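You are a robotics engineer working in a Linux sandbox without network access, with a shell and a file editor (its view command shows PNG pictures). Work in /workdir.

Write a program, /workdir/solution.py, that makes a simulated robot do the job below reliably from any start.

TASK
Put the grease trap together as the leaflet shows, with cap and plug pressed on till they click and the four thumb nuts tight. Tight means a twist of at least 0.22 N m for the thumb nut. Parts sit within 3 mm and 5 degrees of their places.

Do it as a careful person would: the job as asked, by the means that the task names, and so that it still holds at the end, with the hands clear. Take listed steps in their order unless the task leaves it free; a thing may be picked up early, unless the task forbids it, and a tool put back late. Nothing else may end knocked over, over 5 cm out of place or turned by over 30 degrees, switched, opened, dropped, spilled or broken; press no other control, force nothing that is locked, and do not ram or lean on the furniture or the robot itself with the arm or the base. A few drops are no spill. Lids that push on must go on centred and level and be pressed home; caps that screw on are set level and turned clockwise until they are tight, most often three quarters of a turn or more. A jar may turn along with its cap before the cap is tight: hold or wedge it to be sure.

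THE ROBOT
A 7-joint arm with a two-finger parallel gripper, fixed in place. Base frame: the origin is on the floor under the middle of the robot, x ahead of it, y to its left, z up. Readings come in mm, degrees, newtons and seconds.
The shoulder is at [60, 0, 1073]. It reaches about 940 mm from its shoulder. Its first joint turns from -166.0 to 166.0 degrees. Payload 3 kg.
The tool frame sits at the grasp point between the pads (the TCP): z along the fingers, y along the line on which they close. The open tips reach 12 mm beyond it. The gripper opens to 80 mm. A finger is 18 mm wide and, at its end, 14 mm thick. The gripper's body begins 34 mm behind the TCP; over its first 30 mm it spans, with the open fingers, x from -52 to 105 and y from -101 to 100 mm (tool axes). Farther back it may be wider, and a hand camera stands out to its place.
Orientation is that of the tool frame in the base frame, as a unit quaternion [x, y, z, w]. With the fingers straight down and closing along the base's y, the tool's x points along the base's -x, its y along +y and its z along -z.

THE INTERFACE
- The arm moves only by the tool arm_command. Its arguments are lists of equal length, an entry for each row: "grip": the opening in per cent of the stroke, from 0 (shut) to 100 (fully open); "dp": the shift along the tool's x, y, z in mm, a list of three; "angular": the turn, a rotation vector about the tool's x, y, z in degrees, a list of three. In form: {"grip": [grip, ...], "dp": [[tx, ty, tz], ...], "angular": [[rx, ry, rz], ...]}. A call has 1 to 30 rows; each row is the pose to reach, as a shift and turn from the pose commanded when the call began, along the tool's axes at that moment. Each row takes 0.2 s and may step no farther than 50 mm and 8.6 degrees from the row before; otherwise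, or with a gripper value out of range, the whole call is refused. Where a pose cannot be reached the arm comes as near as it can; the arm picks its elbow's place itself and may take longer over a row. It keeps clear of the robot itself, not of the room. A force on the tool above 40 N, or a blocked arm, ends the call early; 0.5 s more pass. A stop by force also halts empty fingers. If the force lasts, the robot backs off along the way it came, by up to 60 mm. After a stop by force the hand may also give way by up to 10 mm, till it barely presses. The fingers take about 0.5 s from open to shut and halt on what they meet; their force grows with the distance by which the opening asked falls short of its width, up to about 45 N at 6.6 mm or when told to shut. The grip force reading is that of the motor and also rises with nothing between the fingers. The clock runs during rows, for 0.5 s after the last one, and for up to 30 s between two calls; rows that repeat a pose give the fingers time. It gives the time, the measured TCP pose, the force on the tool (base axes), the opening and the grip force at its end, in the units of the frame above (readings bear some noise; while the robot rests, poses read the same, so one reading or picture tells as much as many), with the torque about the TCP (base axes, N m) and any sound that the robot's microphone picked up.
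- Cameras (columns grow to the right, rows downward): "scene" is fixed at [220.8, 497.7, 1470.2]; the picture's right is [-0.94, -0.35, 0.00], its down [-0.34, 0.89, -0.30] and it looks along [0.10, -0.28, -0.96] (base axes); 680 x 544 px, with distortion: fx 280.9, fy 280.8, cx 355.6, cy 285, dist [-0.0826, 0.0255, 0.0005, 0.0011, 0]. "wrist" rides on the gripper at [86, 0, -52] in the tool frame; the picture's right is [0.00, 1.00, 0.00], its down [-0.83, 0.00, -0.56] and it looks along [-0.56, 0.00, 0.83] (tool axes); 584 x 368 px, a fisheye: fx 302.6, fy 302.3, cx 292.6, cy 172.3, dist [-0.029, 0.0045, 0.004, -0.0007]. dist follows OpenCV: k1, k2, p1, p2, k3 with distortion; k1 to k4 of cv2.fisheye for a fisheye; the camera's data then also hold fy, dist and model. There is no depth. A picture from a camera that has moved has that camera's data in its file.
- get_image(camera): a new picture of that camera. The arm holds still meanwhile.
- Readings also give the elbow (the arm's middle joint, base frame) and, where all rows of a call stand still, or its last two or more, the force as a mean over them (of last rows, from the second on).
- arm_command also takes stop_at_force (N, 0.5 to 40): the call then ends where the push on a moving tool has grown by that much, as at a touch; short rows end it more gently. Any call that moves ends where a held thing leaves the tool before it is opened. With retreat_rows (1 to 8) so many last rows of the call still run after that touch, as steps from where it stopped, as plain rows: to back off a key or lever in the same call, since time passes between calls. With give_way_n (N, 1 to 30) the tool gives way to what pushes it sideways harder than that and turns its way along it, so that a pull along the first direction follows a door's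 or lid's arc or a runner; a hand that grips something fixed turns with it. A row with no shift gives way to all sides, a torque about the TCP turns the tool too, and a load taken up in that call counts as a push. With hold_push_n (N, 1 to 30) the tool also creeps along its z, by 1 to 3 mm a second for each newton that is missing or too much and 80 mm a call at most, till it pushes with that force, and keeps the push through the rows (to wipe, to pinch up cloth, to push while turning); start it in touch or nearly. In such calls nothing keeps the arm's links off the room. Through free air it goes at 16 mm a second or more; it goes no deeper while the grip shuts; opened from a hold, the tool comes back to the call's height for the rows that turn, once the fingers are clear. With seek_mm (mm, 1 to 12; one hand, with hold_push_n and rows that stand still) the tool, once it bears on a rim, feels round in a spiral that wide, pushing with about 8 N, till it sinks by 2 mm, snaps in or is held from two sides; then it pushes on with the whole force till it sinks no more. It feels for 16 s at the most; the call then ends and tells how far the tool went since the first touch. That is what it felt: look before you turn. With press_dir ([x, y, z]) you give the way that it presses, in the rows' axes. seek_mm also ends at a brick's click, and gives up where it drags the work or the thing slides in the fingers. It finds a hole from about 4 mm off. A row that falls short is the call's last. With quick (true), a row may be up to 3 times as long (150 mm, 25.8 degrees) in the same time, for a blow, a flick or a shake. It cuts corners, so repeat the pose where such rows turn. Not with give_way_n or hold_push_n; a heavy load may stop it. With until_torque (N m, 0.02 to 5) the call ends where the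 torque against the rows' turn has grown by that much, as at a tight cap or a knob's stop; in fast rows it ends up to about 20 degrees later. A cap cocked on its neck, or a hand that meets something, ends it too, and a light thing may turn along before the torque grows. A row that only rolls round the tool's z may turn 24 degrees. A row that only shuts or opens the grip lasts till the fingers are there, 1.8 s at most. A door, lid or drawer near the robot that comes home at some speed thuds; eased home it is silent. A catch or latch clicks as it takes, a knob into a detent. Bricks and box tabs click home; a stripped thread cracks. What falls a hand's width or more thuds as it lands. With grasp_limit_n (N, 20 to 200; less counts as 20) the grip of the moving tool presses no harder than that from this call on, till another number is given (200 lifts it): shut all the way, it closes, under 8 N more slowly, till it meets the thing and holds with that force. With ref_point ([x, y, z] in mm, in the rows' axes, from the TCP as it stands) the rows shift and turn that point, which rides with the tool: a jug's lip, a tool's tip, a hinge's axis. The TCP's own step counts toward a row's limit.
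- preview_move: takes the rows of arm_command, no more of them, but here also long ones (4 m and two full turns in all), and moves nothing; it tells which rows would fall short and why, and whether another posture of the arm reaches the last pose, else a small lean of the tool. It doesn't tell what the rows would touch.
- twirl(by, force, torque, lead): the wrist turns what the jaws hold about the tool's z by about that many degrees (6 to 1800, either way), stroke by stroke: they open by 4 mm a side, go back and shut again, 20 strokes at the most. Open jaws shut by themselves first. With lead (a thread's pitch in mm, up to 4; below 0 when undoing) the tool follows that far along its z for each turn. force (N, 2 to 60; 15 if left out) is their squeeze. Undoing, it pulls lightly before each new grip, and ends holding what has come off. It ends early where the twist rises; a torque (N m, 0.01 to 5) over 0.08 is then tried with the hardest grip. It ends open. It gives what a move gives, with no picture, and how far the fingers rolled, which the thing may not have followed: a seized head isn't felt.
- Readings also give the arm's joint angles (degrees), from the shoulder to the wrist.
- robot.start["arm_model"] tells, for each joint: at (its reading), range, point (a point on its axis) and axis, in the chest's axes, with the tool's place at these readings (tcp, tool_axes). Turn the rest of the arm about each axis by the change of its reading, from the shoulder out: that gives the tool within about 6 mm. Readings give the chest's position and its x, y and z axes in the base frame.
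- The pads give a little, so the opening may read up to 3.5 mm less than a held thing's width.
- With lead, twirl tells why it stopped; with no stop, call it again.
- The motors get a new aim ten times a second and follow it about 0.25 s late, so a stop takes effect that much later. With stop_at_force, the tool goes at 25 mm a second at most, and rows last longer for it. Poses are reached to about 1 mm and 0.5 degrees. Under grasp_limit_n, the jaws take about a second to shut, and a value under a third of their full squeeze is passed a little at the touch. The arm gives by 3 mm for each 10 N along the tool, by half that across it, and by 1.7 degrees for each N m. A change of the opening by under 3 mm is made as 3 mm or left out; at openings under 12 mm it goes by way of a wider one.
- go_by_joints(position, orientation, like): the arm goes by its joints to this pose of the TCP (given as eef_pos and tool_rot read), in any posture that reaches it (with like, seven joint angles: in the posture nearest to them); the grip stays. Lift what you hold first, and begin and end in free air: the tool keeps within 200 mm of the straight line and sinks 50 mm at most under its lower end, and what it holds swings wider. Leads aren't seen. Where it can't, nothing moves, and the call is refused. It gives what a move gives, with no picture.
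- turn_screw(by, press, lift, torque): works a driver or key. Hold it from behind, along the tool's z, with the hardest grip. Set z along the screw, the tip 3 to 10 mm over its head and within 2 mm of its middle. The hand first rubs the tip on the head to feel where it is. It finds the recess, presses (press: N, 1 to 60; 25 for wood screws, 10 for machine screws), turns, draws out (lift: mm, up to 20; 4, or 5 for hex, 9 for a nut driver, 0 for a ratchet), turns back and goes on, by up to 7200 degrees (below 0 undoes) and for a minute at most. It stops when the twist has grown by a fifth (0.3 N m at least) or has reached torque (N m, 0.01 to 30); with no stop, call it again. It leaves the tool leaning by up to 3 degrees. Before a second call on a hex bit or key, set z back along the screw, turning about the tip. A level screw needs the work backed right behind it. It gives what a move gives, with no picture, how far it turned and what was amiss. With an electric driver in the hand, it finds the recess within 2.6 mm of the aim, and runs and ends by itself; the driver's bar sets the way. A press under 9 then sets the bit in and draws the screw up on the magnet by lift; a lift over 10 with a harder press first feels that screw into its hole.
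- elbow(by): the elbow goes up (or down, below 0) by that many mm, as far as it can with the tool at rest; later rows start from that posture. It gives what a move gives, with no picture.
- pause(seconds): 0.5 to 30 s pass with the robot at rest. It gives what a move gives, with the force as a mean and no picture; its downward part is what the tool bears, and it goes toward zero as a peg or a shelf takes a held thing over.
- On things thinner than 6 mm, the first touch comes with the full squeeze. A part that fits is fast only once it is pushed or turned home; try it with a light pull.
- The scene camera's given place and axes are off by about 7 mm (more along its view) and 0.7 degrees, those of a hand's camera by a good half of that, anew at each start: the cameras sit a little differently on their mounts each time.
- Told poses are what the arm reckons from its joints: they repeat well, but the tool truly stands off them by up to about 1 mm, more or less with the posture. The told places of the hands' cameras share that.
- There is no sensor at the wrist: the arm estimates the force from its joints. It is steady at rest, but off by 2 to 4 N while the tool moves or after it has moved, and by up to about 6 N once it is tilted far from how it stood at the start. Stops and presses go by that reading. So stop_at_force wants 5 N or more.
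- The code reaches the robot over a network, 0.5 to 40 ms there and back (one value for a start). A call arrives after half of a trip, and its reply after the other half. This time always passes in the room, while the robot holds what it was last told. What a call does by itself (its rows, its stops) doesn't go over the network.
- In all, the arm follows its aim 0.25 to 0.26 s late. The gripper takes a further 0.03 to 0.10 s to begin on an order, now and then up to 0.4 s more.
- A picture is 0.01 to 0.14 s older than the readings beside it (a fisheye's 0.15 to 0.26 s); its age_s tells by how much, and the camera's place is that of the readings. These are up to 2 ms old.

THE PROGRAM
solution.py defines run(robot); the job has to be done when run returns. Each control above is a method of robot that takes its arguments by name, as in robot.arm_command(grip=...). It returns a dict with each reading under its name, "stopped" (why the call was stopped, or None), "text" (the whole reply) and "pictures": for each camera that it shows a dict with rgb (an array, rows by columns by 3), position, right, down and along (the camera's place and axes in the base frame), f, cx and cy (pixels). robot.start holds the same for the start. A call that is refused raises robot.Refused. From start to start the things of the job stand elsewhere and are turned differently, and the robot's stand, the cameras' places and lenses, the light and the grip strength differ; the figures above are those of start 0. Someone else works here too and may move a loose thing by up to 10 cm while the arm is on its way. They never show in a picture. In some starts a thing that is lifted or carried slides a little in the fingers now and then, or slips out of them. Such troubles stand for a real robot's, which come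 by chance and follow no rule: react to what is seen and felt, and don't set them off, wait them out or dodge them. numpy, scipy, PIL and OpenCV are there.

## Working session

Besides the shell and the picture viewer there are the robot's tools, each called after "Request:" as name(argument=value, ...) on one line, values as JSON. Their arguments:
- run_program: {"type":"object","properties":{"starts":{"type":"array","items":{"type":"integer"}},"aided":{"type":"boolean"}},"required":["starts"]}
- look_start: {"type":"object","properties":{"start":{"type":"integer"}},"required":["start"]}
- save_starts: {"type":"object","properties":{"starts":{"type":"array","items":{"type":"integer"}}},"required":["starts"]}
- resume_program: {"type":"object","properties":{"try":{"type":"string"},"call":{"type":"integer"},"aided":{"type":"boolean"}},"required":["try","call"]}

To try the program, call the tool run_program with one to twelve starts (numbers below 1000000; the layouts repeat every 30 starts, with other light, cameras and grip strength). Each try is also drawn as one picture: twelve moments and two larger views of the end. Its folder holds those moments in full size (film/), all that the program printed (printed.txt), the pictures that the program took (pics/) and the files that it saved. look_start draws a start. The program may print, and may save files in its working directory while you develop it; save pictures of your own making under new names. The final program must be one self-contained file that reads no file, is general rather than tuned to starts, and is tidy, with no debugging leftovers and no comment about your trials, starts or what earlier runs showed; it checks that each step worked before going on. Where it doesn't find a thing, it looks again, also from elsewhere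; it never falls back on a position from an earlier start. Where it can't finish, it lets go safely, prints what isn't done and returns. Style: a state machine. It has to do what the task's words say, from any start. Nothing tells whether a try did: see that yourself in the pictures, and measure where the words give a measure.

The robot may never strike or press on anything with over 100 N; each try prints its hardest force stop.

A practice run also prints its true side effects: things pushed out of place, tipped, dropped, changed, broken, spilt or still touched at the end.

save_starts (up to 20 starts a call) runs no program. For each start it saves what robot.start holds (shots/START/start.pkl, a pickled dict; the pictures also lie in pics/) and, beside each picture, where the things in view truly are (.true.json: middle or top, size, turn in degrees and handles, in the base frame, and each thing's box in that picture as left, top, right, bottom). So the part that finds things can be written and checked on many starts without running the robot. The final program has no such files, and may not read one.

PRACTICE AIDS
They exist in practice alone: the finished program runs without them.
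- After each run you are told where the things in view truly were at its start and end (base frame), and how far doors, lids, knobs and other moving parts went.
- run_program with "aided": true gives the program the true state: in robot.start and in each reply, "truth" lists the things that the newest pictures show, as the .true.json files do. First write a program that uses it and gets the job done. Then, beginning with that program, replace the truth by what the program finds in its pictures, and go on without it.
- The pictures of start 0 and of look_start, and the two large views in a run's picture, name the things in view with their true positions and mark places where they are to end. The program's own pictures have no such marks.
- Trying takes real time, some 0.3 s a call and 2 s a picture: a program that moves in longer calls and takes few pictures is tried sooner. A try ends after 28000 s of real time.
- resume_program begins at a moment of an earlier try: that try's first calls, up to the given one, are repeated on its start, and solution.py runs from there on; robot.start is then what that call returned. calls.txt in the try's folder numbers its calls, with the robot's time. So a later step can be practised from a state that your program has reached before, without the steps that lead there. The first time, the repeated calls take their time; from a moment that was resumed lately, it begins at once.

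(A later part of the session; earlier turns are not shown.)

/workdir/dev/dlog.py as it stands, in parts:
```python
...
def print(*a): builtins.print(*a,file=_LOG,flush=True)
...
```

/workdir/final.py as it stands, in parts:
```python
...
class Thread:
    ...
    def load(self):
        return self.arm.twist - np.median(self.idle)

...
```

```bash
cd /workdir && grep -n "^\[" runs/033_start145/log.txt | grep -E "screw|tighten|check thumb|lost" | cut -c1-120; awk '/tighten thumb/{n++} n>=1' runs/033_start145/log.txt | grep -B2 -A22 "tighten thumb" | tail -120 | cut -c1-170 | grep -v "load " | head -70
```

```text
60:[149s c67 214r] lost weir plate at [816.7 228.8 908.4] local [ 47.  291.  168.4]
357:[792s c344 898r] screw thumb nut over 7.4 F [-0.1 -0.4  8. ] xy [-0.1  0.3]
388:[897s c404 1261r] check thumb nut sounds 
411:[949s c424 1374r] screw thumb nut over 7.2 F [-0.3  0.3  1.2] xy [-1.2 -0.3]
426:[1019s c453 1699r] check thumb nut sounds 
448:[1070s c474 1744r] screw thumb nut over 8.8 F [-0.6 -0.6  1.2] xy [-0.7 -0.9]
463:[1138s c503 1988r] check thumb nut sounds 
485:[1200s c524 2118r] screw thumb nut over 9.0 F [0.2 0.8 1.7] xy [-0.5  0.3]
500:[1266s c553 2364r] check thumb nut sounds 
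504:[1271s c555 2367r] tighten thumb nut 
518:[1308s c578 2475r] check thumb nut sounds 
525:[1315s c582 2481r] tighten thumb nut 
532:[1349s c599 2551r] check thumb nut sounds 
536:[1356s c604 2556r] tighten thumb nut 
543:[1388s c621 2624r] check thumb nut sounds 
547:[1392s c623 2627r] tighten thumb nut 
554:[1428s c643 2697r] check thumb nut sounds 
558:[1435s c648 2703r] tighten thumb nut 
568:[1447s c654 2713r] tighten thumb nut 
578:[1460s c660 2724r] tighten thumb nut 
588:[1474s c666 2734r] tighten thumb nut 
590:[1476s c668 2735r] tighten thumb nut 
601:[1505s c686 2830r] check thumb nut sounds 
605:[1513s c691 2836r] tighten thumb nut 
614:[1539s c707 2904r] check thumb nut sounds 
618:[1545s c709 2909r] tighten thumb nut 
628:[1576s c729 2972r] check thumb nut sounds 
[1308s c578 2475r] check thumb nut sounds 
    look v099_check [ 714.5  425.  1010.1] spin -0 err [0.6 0.5 0.1] q3 -4.5
      fit track_trap [-0.8  0.9  0.   0.   0.   0. ] sup 0.85 shown 0.55
      fit_part shows_seated [753.8 445.9 904.1] tilt 0 [ 2.5  1.8 -1.9  0.   0.   6.4] sup 0.67 shown 1.00
    look v100_check [ 729.8  400.2 1009.9] spin 92 err [ 0.6  0.2 -0.1] q3 8.5
      fit track_trap [ 1.3 -0.4  0.   0.   0.  -0.2] sup 0.88 shown 0.85
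      fit_part shows_seated [752.4 446.5 903.6] tilt 0 [ 0.7  1.3 -2.4  0.   0.   7.3] sup 0.88 shown 1.00
[1315s c582 2481r] tighten thumb nut 
    look v101_tighten [ 478.6  434.8 1009.6] spin -0 err [ 0.3  1.1 -0.4] q3 0.8
      fit track_trap [-0.8  1.   0.   0.   0.   0.1] sup 0.85 shown 0.89
      fit_part shows_seated [500.3 455.2 906.7] tilt 0 [-0.1 -0.1  0.7  0.   0.   4.5] sup 0.83 shown 1.00
[1349s c599 2551r] check thumb nut sounds 
    look v102_check [ 480.   433.5 1010.3] spin 0 err [ 0.5 -0.1  0.3] q3 -1.2
      fit track_trap [ 0.2 -0.2  0.   0.   0.  -0. ] sup 0.88 shown 0.89
      fit_part shows_seated [500.1 455.2 905.2] tilt 0 [ -0.   -0.   -0.8   0.    0.  -16.2] sup 0.85 shown 1.00
[1356s c604 2556r] tighten thumb nut 
    look v103_tighten [ 585.7  552.8 1009.8] spin 0 err [ 0.8  0.1 -0.2] q3 -0.1
      fit track_trap [-1.  -0.3  0.   0.   0.  -0. ] sup 0.92 shown 0.56
      fit_part shows_seated [606.6 575.2 906.5] tilt 0 [ -0.3   0.5   0.5   0.    0.  -20.5] sup 0.90 shown 1.00
[1388s c621 2624r] check thumb nut sounds 
    look v104_check [ 585.4  553.5 1010.2] spin 0 err [ 0.  -0.1  0.2] q3 -19.8
      fit track_trap [0.6 0.1 0.  0.  0.  0.1] sup 0.95 shown 0.56
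      fit_part shows_seated [606.  574.7 905.5] tilt 0 [-0.2  0.5 -0.5  0.   0.  17. ] sup 0.86 shown 1.00
[1392s c623 2627r] tighten thumb nut 
    look v105_tighten [ 620.5  309.9 1009.9] spin 0 err [ 0.1 -0.2 -0.1] q3 0.4
      fit track_trap [ 0.5 -0.5  0.   0.   0.  -0. ] sup 0.82 shown 0.92
      fit_part shows_seated [646.  324.7 907.1] tilt 0 [-0.2  0.1  1.1  0.   0.  -8.4] sup 0.84 shown 1.00
[1428s c643 2697r] check thumb nut sounds 
    look v106_check [ 619.9  310.3 1010. ] spin 0 err [0.3 0.2 0. ] q3 0.4
      fit track_trap [-0.2 -0.   0.   0.   0.  -0.1] sup 0.82 shown 0.92
      fit_part shows_seated [645.8 324.8 906. ] tilt 0 [-0.1  0.   0.   0.   0.   2.5] sup 0.88 shown 1.00
[1435s c648 2703r] tighten thumb nut 
    look v107_tighten [ 713.6  424.5 1009.9] spin -0 err [-0.3  0.  -0.1] q3 2.1
      fit track_trap [-0.7  0.2  0.   0.   0.   0.2] sup 0.84 shown 0.55
      fit_part shows_seated [754.5 446.3 903.2] tilt 0 [ 3.2  2.7 -2.8  0.   0.   5.6] sup 0.69 shown 1.00
    look v108_tighten [ 729.2  400.5 1009.7] spin 92 err [ 0.5 -0.3 -0.3] q3 14.5
      fit track_trap [ 1.6  0.   0.   0.   0.  -0.3] sup 0.92 shown 0.84
      fit_part shows_seated [752.3 446.8 902.5] tilt 0 [ 1.1  1.1 -3.5  0.   0.   7.1] sup 0.84 shown 1.00
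    look v109_tighten [ 701.   444.7 1009.5] spin -62 err [ 0.7 -0.1 -0.5] q3 -5.2
      fit track_trap [-0.8  0.5  0.   0.   0.   0.1] sup 0.88 shown 0.54
      fit_part shows_seated [751.9 445.  906.8] tilt 0 [3.6 0.4 0.8 0.  0.  7.3] sup 0.85 shown 1.00
[1447s c654 2713r] tighten thumb nut 
    look v110_tighten [ 714.1  423.6 1010.5] spin -0 err [-0.2 -0.4  0.5] q3 3.2
      fit track_trap [-0.3 -0.3  0.   0.   0.   0. ] sup 0.84 shown 0.55
      fit_part shows_seated [754.1 445.8 903.3] tilt 0 [ 2.8  2.5 -2.7  0.   0.   7.4] sup 0.70 shown 1.00
    look v111_tighten [ 729.1  400.2 1010.5] spin 92 err [ 0.1 -0.1  0.5] q3 15.3
      fit track_trap [ 1.3 -0.4  0.   0.   0.  -0.2] sup 0.89 shown 0.84
      fit_part shows_seated [752.1 446.8 902.6] tilt 0 [ 1.   1.3 -3.4  0.   0.   7.3] sup 0.84 shown 1.00
    look v112_tighten [ 700.5  444.5 1009.6] spin -62 err [ 0.3 -0.4 -0.4] q3 -4.4
      fit track_trap [-1.1  0.7  0.   0.   0.   0.2] sup 0.89 shown 0.54
      fit_part shows_seated [752.  445.1 906.8] tilt 0 [3.6 0.4 0.8 0.  0.  7. ] sup 0.88 shown 1.00
[1460s c660 2724r] tighten thumb nut 
    look v113_tighten [ 714.4  423.9 1009.7] spin -0 err [ 0.2 -0.1 -0.3] q3 4.0
      fit track_trap [-0.5 -0.4  0.   0.   0.   0.1] sup 0.83 shown 0.55
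      fit_part shows_seated [754.3 446.2 903. ] tilt 0 [ 2.8  2.6 -3.   0.   0.   6.4] sup 0.65 shown 1.00
    look v114_tighten [ 729.3  400.4 1009.9] spin 92 err [ 0.4 -0.1 -0.1] q3 16.1
      fit track_trap [ 1.2 -0.2  0.   0.   0.  -0.2] sup 0.91 shown 0.84
      fit_part shows_seated [752.2 446.9 902.4] tilt 0 [ 1.2  1.1 -3.6  0.   0.   7.5] sup 0.83 shown 1.00
    look v115_tighten [ 700.6  444.4 1010.1] spin -62 err [ 0.4 -0.5  0.1] q3 -3.7
      fit track_trap [-0.8  0.9  0.   0.   0.   0.1] sup 0.86 shown 0.54
      fit_part shows_seated [752.  444.9 906.9] tilt 0 [3.7 0.2 0.9 0.  0.  7.3] sup 0.79 shown 1.00
[1474s c666 2734r] tighten thumb nut 
Not finished: 3 attempts to tighten it have failed. Still to do: tighten the thumb nut, tighten the thumb nut, tighten the thumb nut, tighten the thumb nut.
[1476s c668 2735r] tighten thumb nut 
    look v116_tighten [ 480.1  432.9 1009.9] spin 0 err [ 0.3 -0.4 -0.1] q3 6.3
      fit track_trap [ 0.1 -0.1  0.   0.   0.  -0.2] sup 0.85 shown 0.89
      fit_part shows_seated [500.2 455.3 905.3] tilt 0 [ -0.   -0.4  -0.7   0.    0.  -15.8] sup 0.85 shown 1.00
      >> 1497.5 [501.  455.6 928.2] [0.7 2.5 2.5] open 34.2 ['stopped in row 9: the torque grew by the amount asked; the commanded pose is now the measured one']
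[1505s c686 2830r] check thumb nut sounds 
    look v117_check [ 480.   434.2 1010. ] spin -0 err [0.3 0.5 0. ] q3 -1.4
```

```bash
cd /workdir && sed -n 357,392p runs/033_start145/log.txt | cut -c1-190; sed -n 504,520p runs/033_start145/log.txt | cut -c1-190; echo; sed -n 436,575p runs/033_start119/log.txt | grep -v "noted" | cut -c1-170 | grep -E "load|>>|^\[|shows_seated" | sed -n '1,200p' | awk 'NR<24 || NR>48'
```

```text
[792s c344 898r] screw thumb nut over 7.4 F [-0.1 -0.4  8. ] xy [-0.1  0.3]
      load 0.09 turned 120 step 8 t 795.7 F [-5.2 -1.1  4.9] open 34.9 d [-0.8  1.4  0.6] da -0.4
      load -0.07 turned 120 step 22 t 799.2 F [0.6 0.  0.1] open 47.9 d [ 0.  -0.2  0. ] da 0.1
      load 0.03 turned 240 step 15 t 803.1 F [-1.   1.4  0.4] open 34.9 d [-0.8  0.5 -0.1] da -0.3
      load -0.19 turned 240 step 22 t 805.7 F [ 1.2 -0.2  0.7] open 47.9 d [-0.1 -0.8  0.2] da -0.2
      load -0.17 turned 360 step 15 t 809.6 F [1.4 3.2 0.6] open 34.9 d [-0.6  0.1  0.2] da -0.4
      load -0.24 turned 360 step 22 t 813.2 F [0.4 0.4 0.2] open 47.9 d [-0.4 -0.4  0. ] da -0.2
      load -0.15 turned 480 step 15 t 816.6 F [-0.1  0.8  0.5] open 34.9 d [-0.3  0.2  0.6] da -0.3
      load -0.09 turned 480 step 22 t 820.2 F [ 0.6 -0.3  0.7] open 47.9 d [ 0.2 -0.  -0.1] da 0.0
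      load -0.11 turned 600 step 15 t 823.6 F [3.7 1.7 0.1] open 34.9 d [ 0.2 -0.6 -0.4] da -0.4
      load -0.05 turned 600 step 22 t 826.4 F [ 1.  -1.   1.1] open 47.9 d [ 0.  -0.1 -0.1] da 0.1
      load -0.02 turned 720 step 15 t 830.3 F [3.  0.9 0.5] open 34.9 d [ 0.7 -0.8 -0.6] da -0.4
      load 0.04 turned 720 step 22 t 833.2 F [ 1.1 -0.3 -0.2] open 47.9 d [ 0.3 -0.1 -0.6] da -0.1
      load 0.03 turned 840 step 15 t 837.1 F [3.2 0.1 0.6] open 34.9 d [ 0.8 -1.4  0.2] da -0.4
      load -0.20 turned 840 step 22 t 840.0 F [ 1.  -0.5  1.3] open 47.9 d [-0.2  0.1 -0.3] da -0.1
      load -0.06 turned 960 step 15 t 843.9 F [ 5.8 -1.5  0.4] open 34.9 d [ 0.9 -1.5 -0.3] da -0.2
      load 0.00 turned 960 step 22 t 847.1 F [ 1.5 -0.9  0.7] open 47.9 d [-0.2 -0.7 -1.2] da -0.1
      load -0.13 turned 1080 step 15 t 850.6 F [6.2 0.7 0.4] open 34.9 d [ 1.  -1.5  0.1] da -0.5
      load 0.14 turned 1080 step 22 t 854.2 F [0.3 0.  0.4] open 47.9 d [-0.4 -0.5 -0.7] da 0.1
      load -0.08 turned 1200 step 15 t 858.1 F [ 3.4 -2.2  2. ] open 34.9 d [ 1.1 -2.4  0.1] da -0.4
      load -0.13 turned 1200 step 22 t 860.9 F [1.2 0.3 0.7] open 47.9 d [-0.5 -0.7 -0.6] da -0.1
      load 0.10 turned 1320 step 15 t 864.8 F [ 6.1 -0.6  0.4] open 34.9 d [ 1.2 -2.3 -0.6] da -0.0
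      load 0.07 turned 1320 step 22 t 868.2 F [1.9 0.7 0.5] open 47.9 d [-0.5 -0.8 -0.5] da -0.3
      load 0.00 turned 1440 step 15 t 872.2 F [10.1  2.1  0.5] open 34.9 d [ 1.2 -2.7 -0.4] da -0.2
      load -0.03 turned 1440 step 22 t 875.6 F [ 0.6 -1.1  1.4] open 47.9 d [-0.3 -0.9 -0.8] da 0.0
      load -0.27 turned 1560 step 15 t 879.5 F [10.4  0.6 -0.6] open 34.6 d [ 1.6 -3.5 -0.7] da -0.2
      load -0.07 turned 1560 step 22 t 883.3 F [ 0.7 -0.1  0.9] open 47.5 d [-0.9 -0.3 -0.3] da -0.1
      load -0.08 turned 1680 step 15 t 887.2 F [14.8  1.   0.4] open 34.6 d [ 2.5 -4.7 -0.4] da -0.1
      load -0.01 turned 1680 step 22 t 891.0 F [ 0.9 -0.8  0.6] open 47.5 d [-1.  -0.8 -0.6] da -0.3
      load 0.01 turned 1750 step 15 t 893.7 F [ 8.8 -2.3  1.7] open 34.6 d [ 2.6 -2.9 -0.5] da -0.3
[894s c401 1250r] release thumb nut over 0.2 F [ 8.8 -2.3  1.7] xy [0.4 4.1]
[897s c404 1261r] check thumb nut sounds 
    look v081_check [ 712.6  424.7 1009.7] spin -0 err [-0.8 -0.5 -0.3] q3 4.4
      fit track_trap [ 1.   1.8  0.   0.   0.  -0.8] sup 0.86 shown 0.55
      fit_part shows_seated [753.3 446.8 906.4] tilt 0 [-0.2  0.2  0.4  0.   0.  -2.8] sup 0.82 shown 1.00
[898s c406 1264r] find thumb nut 
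[1271s c555 2367r] tighten thumb nut 
    look v097_tighten [ 714.2  425.1 1010.2] spin -0 err [0.4 0.4 0.2] q3 -8.9
      fit track_trap [-1.   0.4  0.   0.   0.   0.3] sup 0.83 shown 0.55
      fit_part shows_seated [754.4 447.2 904.9] tilt 0 [ 1.3  3.5 -1.1  0.   0.  -3.1] sup 0.70 shown 1.00
    look v098_tighten [ 729.4  401.3 1010. ] spin 92 err [0.8 0.3 0. ] q3 4.4
      fit track_trap [ 1.6 -0.5  0.   0.   0.  -0.4] sup 0.92 shown 0.85
      fit_part shows_seated [752.1 447.8 904.6] tilt 0 [ 0.1  1.3 -1.4  0.   0.  -1.7] sup 0.81 shown 1.00
      load -0.08 turned 1870 step 15 t 1286.4 F [ 8.5 -5.5  1.2] open 33.8 d [ 4.5 -4.7  0.4] da -0.5
      load -0.16 turned 1870 step 22 t 1289.7 F [1.1 0.9 0.5] open 47.9 d [0.9 0.2 0.3] da 0.0
      load -0.14 turned 1990 step 15 t 1293.6 F [ 8.3 -5.7  1.1] open 33.8 d [ 4.6 -5.   0.1] da -0.4
      load -0.02 turned 1990 step 22 t 1296.8 F [0.2 0.3 1.6] open 47.9 d [0.3 0.  0. ] da 0.0
      load -0.03 turned 2110 step 15 t 1300.2 F [ 6.  -7.9  1.2] open 33.8 d [ 4.6 -5.  -0.6] da -0.4
      load 0.00 turned 2110 step 22 t 1303.5 F [0.5 0.3 1.1] open 47.9 d [0.9 0.1 0.1] da -0.3
      load -0.03 turned 2130 step 15 t 1305.5 F [7.5 2.3 0.4] open 33.8 d [ 2.6 -0.1 -0.1] da -0.3
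[1308s c578 2475r] check thumb nut sounds 
    look v099_check [ 714.5  425.  1010.1] spin -0 err [0.6 0.5 0.1] q3 -4.5
      fit track_trap [-0.8  0.9  0.   0.   0.   0. ] sup 0.85 shown 0.55

[1090s c465 1801r] approach thumb nut at [551.7 116.8 740. ] tilt 0 pitch 8 roll 0 off 0 slant 1 swerve 0 aside False spin -10 room 8
[1105s c468 1810r] take thumb nut 
[1116s c472 1820r] bring thumb nut held [ 2.8  0.  23.9] open 34.2 F [ 0.2  0.5 -0.3]
      fit_part shows_seated [609.8 183.6 896.1] tilt 0 [ 0.1  0.5 -0.9  0.   0.   0. ] sup 0.69 shown 0.87
[1126s c476 1831r] insert thumb nut 
      >> 1132.6 [610.2 183.3 939. ] [1.3 0.  1.2] open 34.0 ['the tool went since the first touch: [0.8, -2.6, -0.8]', 'stopped in row 5: the force on the tool passed its
[1133s c479 1860r] screw thumb nut over 8.9 F [1.3 0.  1.2] xy [0.8 0.5]
      load -0.09 turned 280 step 8 t 1140.9 F [-1.2  0.8  4.8] open 34.0 d [ 0.1 -0.2  2.1] da -0.0
      load 0.12 turned 280 step 22 t 1145.1 F [ 0.4 -0.3  1.1] open 48.0 d [-0.4 -0.1 -0.1] da -0.0
      load -0.07 turned 560 step 15 t 1151.1 F [-0.8  0.4  1.3] open 34.9 d [-0.1 -0.3  0. ] da -0.1
      load 0.16 turned 560 step 22 t 1155.1 F [ 0.5 -1.   1.1] open 47.9 d [ 0.1 -0.2 -0.1] da 0.4
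      load 0.05 turned 840 step 15 t 1160.6 F [0.7 1.  1.2] open 34.9 d [ 0.2 -0.1  0. ] da -0.1
      load 0.15 turned 840 step 22 t 1164.8 F [0.3 0.1 0.4] open 47.7 d [ 0.  -0.1 -0.3] da 0.1
      load -0.02 turned 1120 step 15 t 1170.8 F [0.2 0.1 1.2] open 34.2 d [-0.   0.1 -0.2] da 0.1
      load 0.08 turned 1120 step 22 t 1174.8 F [0.8 0.2 0.7] open 48.2 d [ 0.3 -0.3 -0.2] da 0.4
      load 0.04 turned 1400 step 15 t 1180.8 F [ 0.1 -0.8  0.7] open 34.9 d [ 0.   0.4 -0. ] da -0.2
      load 0.11 turned 1400 step 22 t 1185.1 F [1.  0.8 0.7] open 47.9 d [ 0.2 -0.4  0.1] da -0.1
      load 0.01 turned 1680 step 15 t 1190.5 F [-2.5  0.1  1.6] open 34.7 d [-0.1  0.9 -0.2] da -0.3
      load 0.09 turned 1680 step 22 t 1194.8 F [ 1.1 -0.9  1.1] open 47.7 d [ 0.3  0.2 -0.6] da 0.3
      load 0.05 turned 1750 step 15 t 1197.9 F [-1.9 -1.8  1.2] open 34.2 d [ 0.2 -0.3 -0.3] da -0.3
[1198s c505 2116r] release thumb nut over 0.4 F [-1.9 -1.8  1.2] xy [1.1 0.7]
[1201s c508 2122r] check thumb nut sounds 
      fit_part shows_seated [610.  183.8 905.9] tilt 0 [ 1.   0.4 -0.1  0.   0.  -3.7] sup 0.82 shown 1.00
      load 0.12 turned 2130 step 15 t 1348.0 F [0.5 3.8 0.1] open 34.6 d [-0.2  0.8 -0.1] da -0.2
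[1351s c587 2415r] check thumb nut sounds 
      fit_part shows_seated [610.  183.4 904.8] tilt 0 [-0.6  0.1 -1.2  0.   0.   4.8] sup 0.86 shown 1.00
[1354s c589 2418r] tighten thumb nut 
      fit_part shows_seated [805.9 182.8 905.6] tilt 0 [-0.6  0.3 -0.4  0.   0.   3.4] sup 0.85 shown 1.00
      >> 1370.9 [805.3 182.2 929.1] [ 0.6 -0.8  1.4] open 34.2 ['stopped in row 10: the torque grew by the amount asked; the commanded pose is now the measured one']
      load -0.04 turned 2174 step 5 t 1370.9 F [ 0.6 -0.8  1.4] open 34.2 d [-0.4 -0.1  0.1] da 0.0
      load 0.30 turned 2177 step 3 t 1371.8 F [-1.5 -1.1  2.4] open 34.2 d [-0.4 -0.1  0.1] da 1.3
      load 0.36 turned 2180 step 3 t 1372.7 F [2.2 0.1 0.9] open 34.2 d [-0.3  0.1 -0. ] da 1.6
      load 0.49 turned 2183 step 3 t 1373.6 F [2.4 1.4 1.2] open 34.2 d [-0.5  0.1  0. ] da 1.6
      load 0.61 turned 2186 step 3 t 1374.6 F [-0.1 -0.5  0.4] open 34.2 d [-0.5  0.2  0. ] da 1.8
[1377s c603 2498r] check thumb nut sounds 
      fit_part shows_seated [805.7 182.6 905.2] tilt 0 [ -0.3   0.9  -0.8   0.    0.  -17.7] sup 0.88 shown 1.00
[1383s c605 2502r] tighten thumb nut 
      fit_part shows_seated [609.5  23.4 905.7] tilt 0 [-0.4  0.7 -0.3  0.   0.  -7.9] sup 0.88 shown 1.00
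      >> 1400.4 [610.3  21.  928.3] [-0.5 -0.2  1.2] open 34.2 ['stopped in row 10: the torque grew by the amount asked; the commanded pose is now the measured one']
      load -0.44 turned 2174 step 5 t 1400.4 F [-0.5 -0.2  1.2] open 34.2 d [ 1.4 -2.  -0.7] da 0.0
      load 0.55 turned 2177 step 3 t 1401.3 F [ 5.2 -4.9  0.8] open 34.2 d [ 1.3 -1.9 -0.7] da 1.3
      load 0.48 turned 2180 step 3 t 1402.2 F [ 4.7 -3.9  1.4] open 34.2 d [ 1.1 -1.9 -0.7] da 1.4
      load 0.36 turned 2183 step 3 t 1403.2 F [ 5.  -3.1  0.6] open 34.2 d [ 0.8 -1.6 -0.7] da 1.7
[1406s c618 2574r] check thumb nut sounds 
      fit_part shows_seated [608.6  22.4 905.4] tilt 0 [-0.2  0.7 -0.6  0.   0.   4. ] sup 0.88 shown 1.00
[1411s c620 2578r] tighten thumb nut 
      fit_part shows_seated [804.3  22.5 906.3] tilt 0 [ -1.1   0.2   0.3   0.    0.  -17.5] sup 0.83 shown 1.00
      >> 1427.6 [804.3  23.5 929.3] [-2.1 -1.5  1.7] open 34.9 ['stopped in row 8: the torque grew by the amount asked; the commanded pose is now the measured one']
      load -0.46 turned 2166 step 5 t 1427.6 F [-2.1 -1.5  1.7] open 34.9 d [0.5 2.  0.4] da 0.0
      load 0.36 turned 2169 step 3 t 1428.5 F [1.9 3.7 1.2] open 34.9 d [0.4 2.1 0.3] da 1.1
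      load 0.21 turned 2172 step 3 t 1429.4 F [0.4 4.5 1.7] open 34.9 d [0.  2.5 0.3] da 1.0
      load 0.35 turned 2175 step 3 t 1430.3 F [-1.3  4.1  2.6] open 34.4 d [-0.5  3.   0.3] da 1.0
      load 0.26 turned 2178 step 3 t 1431.2 F [0.6 2.1 0.2] open 34.3 d [-0.1  2.7  0.3] da 0.8
      load 0.48 turned 2181 step 3 t 1432.1 F [4.5 3.1 0.1] open 34.2 d [0.1 2.7 0.4] da 1.4
      load 0.41 turned 2184 step 3 t 1433.1 F [1.8 4.6 1.3] open 34.2 d [0.  2.9 0.4] da 1.3
      load 0.65 turned 2187 step 3 t 1434.0 F [4.6 4.  0.7] open 34.2 d [0.  3.1 0.4] da 1.4
[1437s c637 2650r] check thumb nut sounds 
      fit_part shows_seated [805.4  23.1 905.9] tilt 0 [-1.   0.5 -0.1  0.   0.  -5.1] sup 0.84 shown 1.00
[1442s c639 2669r] tighten thumb nut 
      fit_part shows_seated [608.9 182.  905.1] tilt 0 [-0.7 -0.2 -0.9  0.   0.  17.9] sup 0.84 shown 1.00
      >> 1460.5 [608.5 182.5 929.8] [2.9 0.1 0.5] open 34.4 ['stopped in row 15: the torque grew by the amount asked; the commanded pose is now the measured one']
      load -0.21 turned 2193 step 5 t 1460.5 F [2.9 0.1 0.5] open 34.4 d [-1.1  1.7 -0.3] da 0.0
      load 0.70 turned 2196 step 3 t 1461.4 F [-0.6  2.8  1.3] open 34.3 d [-1.   1.8 -0.3] da 1.9
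      load 0.69 turned 2199 step 3 t 1462.3 F [0.3 0.9 0. ] open 34.4 d [-0.8  1.  -0.1] da 2.0
      load 0.73 turned 2202 step 3 t 1463.2 F [2.8 1.5 0.6] open 34.9 d [-0.1  0.4 -0. ] da 1.7
[1466s c652 2760r] check thumb nut sounds 
      fit_part shows_seated [609.4 182.6 904.9] tilt 0 [-0.9  0.5 -1.1  0.   0.   7.7] sup 0.81 shown 1.00
[1471s c654 2763r] finish  
```

```bash
cd /workdir && python3 - <<'E'
import pickle,glob,numpy as np
for f in sorted(glob.glob('runs/033_start119/v*.pkl'))[74:]:
    d=pickle.load(open(f,'rb'))
    T=d['truth']
    s=' '.join(f"{t['name'].split()[-1][:4]}({t['centre'][0]:.0f},{t['centre'][1]:.0f},{t['centre'][2]:.0f}|{t['yaw']:.0f},{t['tilt']})" for t in sorted(T,key=lambda t:(t['name'],t['centre'][0]//100,t['centre'][1]//100)) if t['centre'][2]>880 and 'plug' not in t['name'] or t['name']=='grease trap')
    if 'check' in f or 'tighten' in f: print(f[-16:-4].split('/')[-1],s)
E
cat dev/probe_s.py
```

```text
v075_check trap(707,102,828|-90,0) wash(609,24,902|154,0) wash(610,184,902|85,0) wash(805,23,902|-73,0) wash(806,183,902|178,0) lid(707,103,909|-90,0)
v080_check trap(708,103,828|-90,0) wash(609,24,902|154,0) wash(610,184,902|86,0) wash(806,23,902|-73,0) wash(806,183,902|178,0) nut(806,183,920|173,0) lid(707,104,909|-90,0)
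v085_check trap(707,103,828|-90,0) wash(608,24,902|154,0) wash(609,184,902|85,0) wash(805,23,902|-73,0) wash(806,183,902|178,0) nut(608,24,920|72,0) nut(805,182,920|173,0) lid(706,104,909|-90,0)
v091_check trap(708,104,828|-90,0) wash(609,24,902|152,0) wash(610,184,902|86,0) wash(805,24,902|-72,0) wash(806,184,902|178,0) nut(609,24,920|73,0) nut(806,183,920|174,0) lid(707,105,909|-90,0)
v096_check trap(707,103,828|-90,0) wash(609,23,902|152,0) wash(609,184,902|86,0) wash(805,23,902|-71,0) wash(805,183,902|179,0) nut(609,24,920|73,0) nut(610,184,920|176,0) nut(806,183,920|174,0) lid(707,104,909|-90,0)
v097_tighten trap(707,103,828|-90,0) wash(609,23,902|152,0) wash(609,184,902|86,0) wash(805,23,902|-71,0) wash(805,183,902|179,0) nut(609,24,920|73,0) nut(610,184,920|176,0) nut(806,183,920|174,0) lid(707,104,909|-90,0)
v098_check trap(707,103,828|-90,0) wash(609,23,902|152,0) wash(609,184,902|86,0) wash(805,23,902|-71,0) wash(805,183,902|179,0) nut(609,24,920|73,0) nut(610,184,920|176,0) nut(806,183,919|154,0) lid(707,104,909|-90,0)
v099_tighten trap(707,103,828|-90,0) wash(609,23,902|152,0) wash(609,184,902|86,0) wash(805,23,902|-71,0) wash(805,183,902|179,0) nut(609,24,920|73,0) nut(610,184,920|176,0) nut(806,183,919|154,0) lid(707,104,909|-90,0)
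v100_check trap(707,103,828|-90,0) wash(609,23,902|152,0) wash(609,184,902|86,0) wash(805,23,902|-71,0) wash(805,183,902|179,0) nut(609,23,919|52,0) nut(609,183,920|176,0) nut(805,183,919|154,0) lid(707,104,909|-90,0)
v101_tighten trap(707,103,828|-90,0) wash(609,23,902|152,0) wash(609,184,902|86,0) wash(805,23,902|-71,0) wash(805,183,902|179,0) nut(609,23,919|52,0) nut(609,183,920|176,0) nut(805,183,919|154,0) lid(707,104,909|-90,0)
v102_check trap(707,103,828|-90,0) wash(609,23,902|152,0) wash(610,184,902|86,0) wash(805,23,902|-71,0) wash(805,183,902|179,0) nut(609,24,919|52,0) nut(610,184,920|176,0) nut(806,183,919|154,0) lid(707,104,909|-90,0)
v103_tighten trap(707,103,828|-90,0) wash(609,23,902|152,0) wash(610,184,902|86,0) wash(805,23,902|-71,0) wash(805,183,902|179,0) nut(609,24,919|52,0) nut(610,184,920|176,0) nut(806,183,919|154,0) lid(707,104,909|-90,0)
v104_check trap(707,103,828|-90,0) wash(609,23,902|152,0) wash(609,184,902|86,0) wash(805,23,902|-71,0) wash(805,183,902|179,0) nut(609,23,919|52,0) nut(610,183,919|155,0) nut(806,183,919|154,0) lid(707,104,909|-90,0)
v105_tighten trap(707,103,828|-90,0) wash(609,23,902|152,0) wash(609,184,902|86,0) wash(805,23,902|-71,0) wash(805,183,902|179,0) nut(609,23,919|52,0) nut(610,183,919|155,0) nut(806,183,919|154,0) lid(707,104,909|-90,0)
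v106_check trap(707,103,828|-90,0) wash(609,23,902|152,0) wash(610,184,902|86,0) wash(805,23,901|-71,0) wash(805,183,901|179,0) nut(609,23,919|52,0) nut(610,183,919|155,0) nut(806,183,919|102,0) lid(707,104,909|-90,0)
v107_tighten trap(707,103,828|-90,0) wash(609,23,902|152,0) wash(610,184,902|86,0) wash(805,23,901|-71,0) wash(805,183,901|179,0) nut(609,23,919|52,0) nut(610,183,919|155,0) nut(806,183,919|102,0) lid(707,104,909|-90,0)
v108_check trap(707,103,828|-90,0) wash(608,22,901|152,0) wash(609,183,901|86,0) wash(805,23,901|-72,0) wash(804,183,901|179,0) nut(609,23,919|4,0) nut(609,183,919|155,0) nut(805,183,919|102,0) lid(706,104,908|-90,0)
v109_tighten trap(707,103,828|-90,0) wash(608,22,901|152,0) wash(609,183,901|86,0) wash(805,23,901|-72,0) wash(804,183,901|179,0) nut(609,23,919|4,0) nut(609,183,919|155,0) nut(805,183,919|102,0) lid(706,104,908|-90,0)
v110_check trap(707,103,828|-90,0) wash(609,22,901|153,0) wash(611,173,909|100,0) wash(806,23,901|-72,0) wash(804,183,901|179,0) nut(610,22,919|4,0) nut(609,182,919|171,0) nut(805,183,919|103,0) lid(707,104,908|-90,0)
v111_tighten trap(707,103,828|-90,0) wash(609,22,901|153,0) wash(611,173,909|100,0) wash(806,23,901|-72,0) wash(804,183,901|179,0) nut(610,22,919|4,0) nut(609,182,919|171,0) nut(805,183,919|103,0) lid(707,104,908|-90,0)
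v112_check trap(707,103,828|-90,0) wash(609,22,901|153,0) wash(604,174,908|57,1) wash(806,23,901|-72,0) wash(804,183,901|179,0) nut(610,22,919|4,0) nut(609,183,919|128,0) nut(805,183,919|103,0) lid(707,104,908|-90,0)

def run(robot):
    job=Job(robot); d=pickle.load(open('/workdir/runs/027_start137/v092_tighten.pkl','rb')) if False else None
    job.mount=np.array(MOUNT); job.bench.trap=standing(*TRAPP)
    a=job.arm; a.gap=48.0; a.send([a.aim]); a.line(shifted(a.aim,UP*40),10)
    steps=leaflet(job.bench.trap); job.bench.done=steps[:]
    held=Grasp(Thing(NUT,standing(400,0)),0.0).held()
    for k,step in enumerate(steps[-4:]):
        place,axes=step.target(job.bench.trap)
        yaws=plan_placing(step,job.bench,held)[1]
        t=Thread(a,held,bearing(axes[:,0])+yaws,place[2]); t.turned=1750.0 if k else 2170.0
        t.foot=at_height(place,place[2]+6.8-t.turned*1.25/360)
        job.steps.append(Step(NUT,step.seat,thread=t))
    job.steps.append(job.steps.pop(0))
    chk=job.check
    def check():
        T=robot.get_image(camera='scene')['truth']
        builtins.print(job.thread.turned,job.thread.tight,' '.join('%s %.0f,%.0f,%.0f/%.0f'%(t['name'].split()[-1][0],*t['centre'],t['yaw']) for t in T if any(w in t['name'] for w in ('washer','nut','lid'))))
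        return chk()
    job.check=check
    job.survey=job.tighten
    job.run()
```

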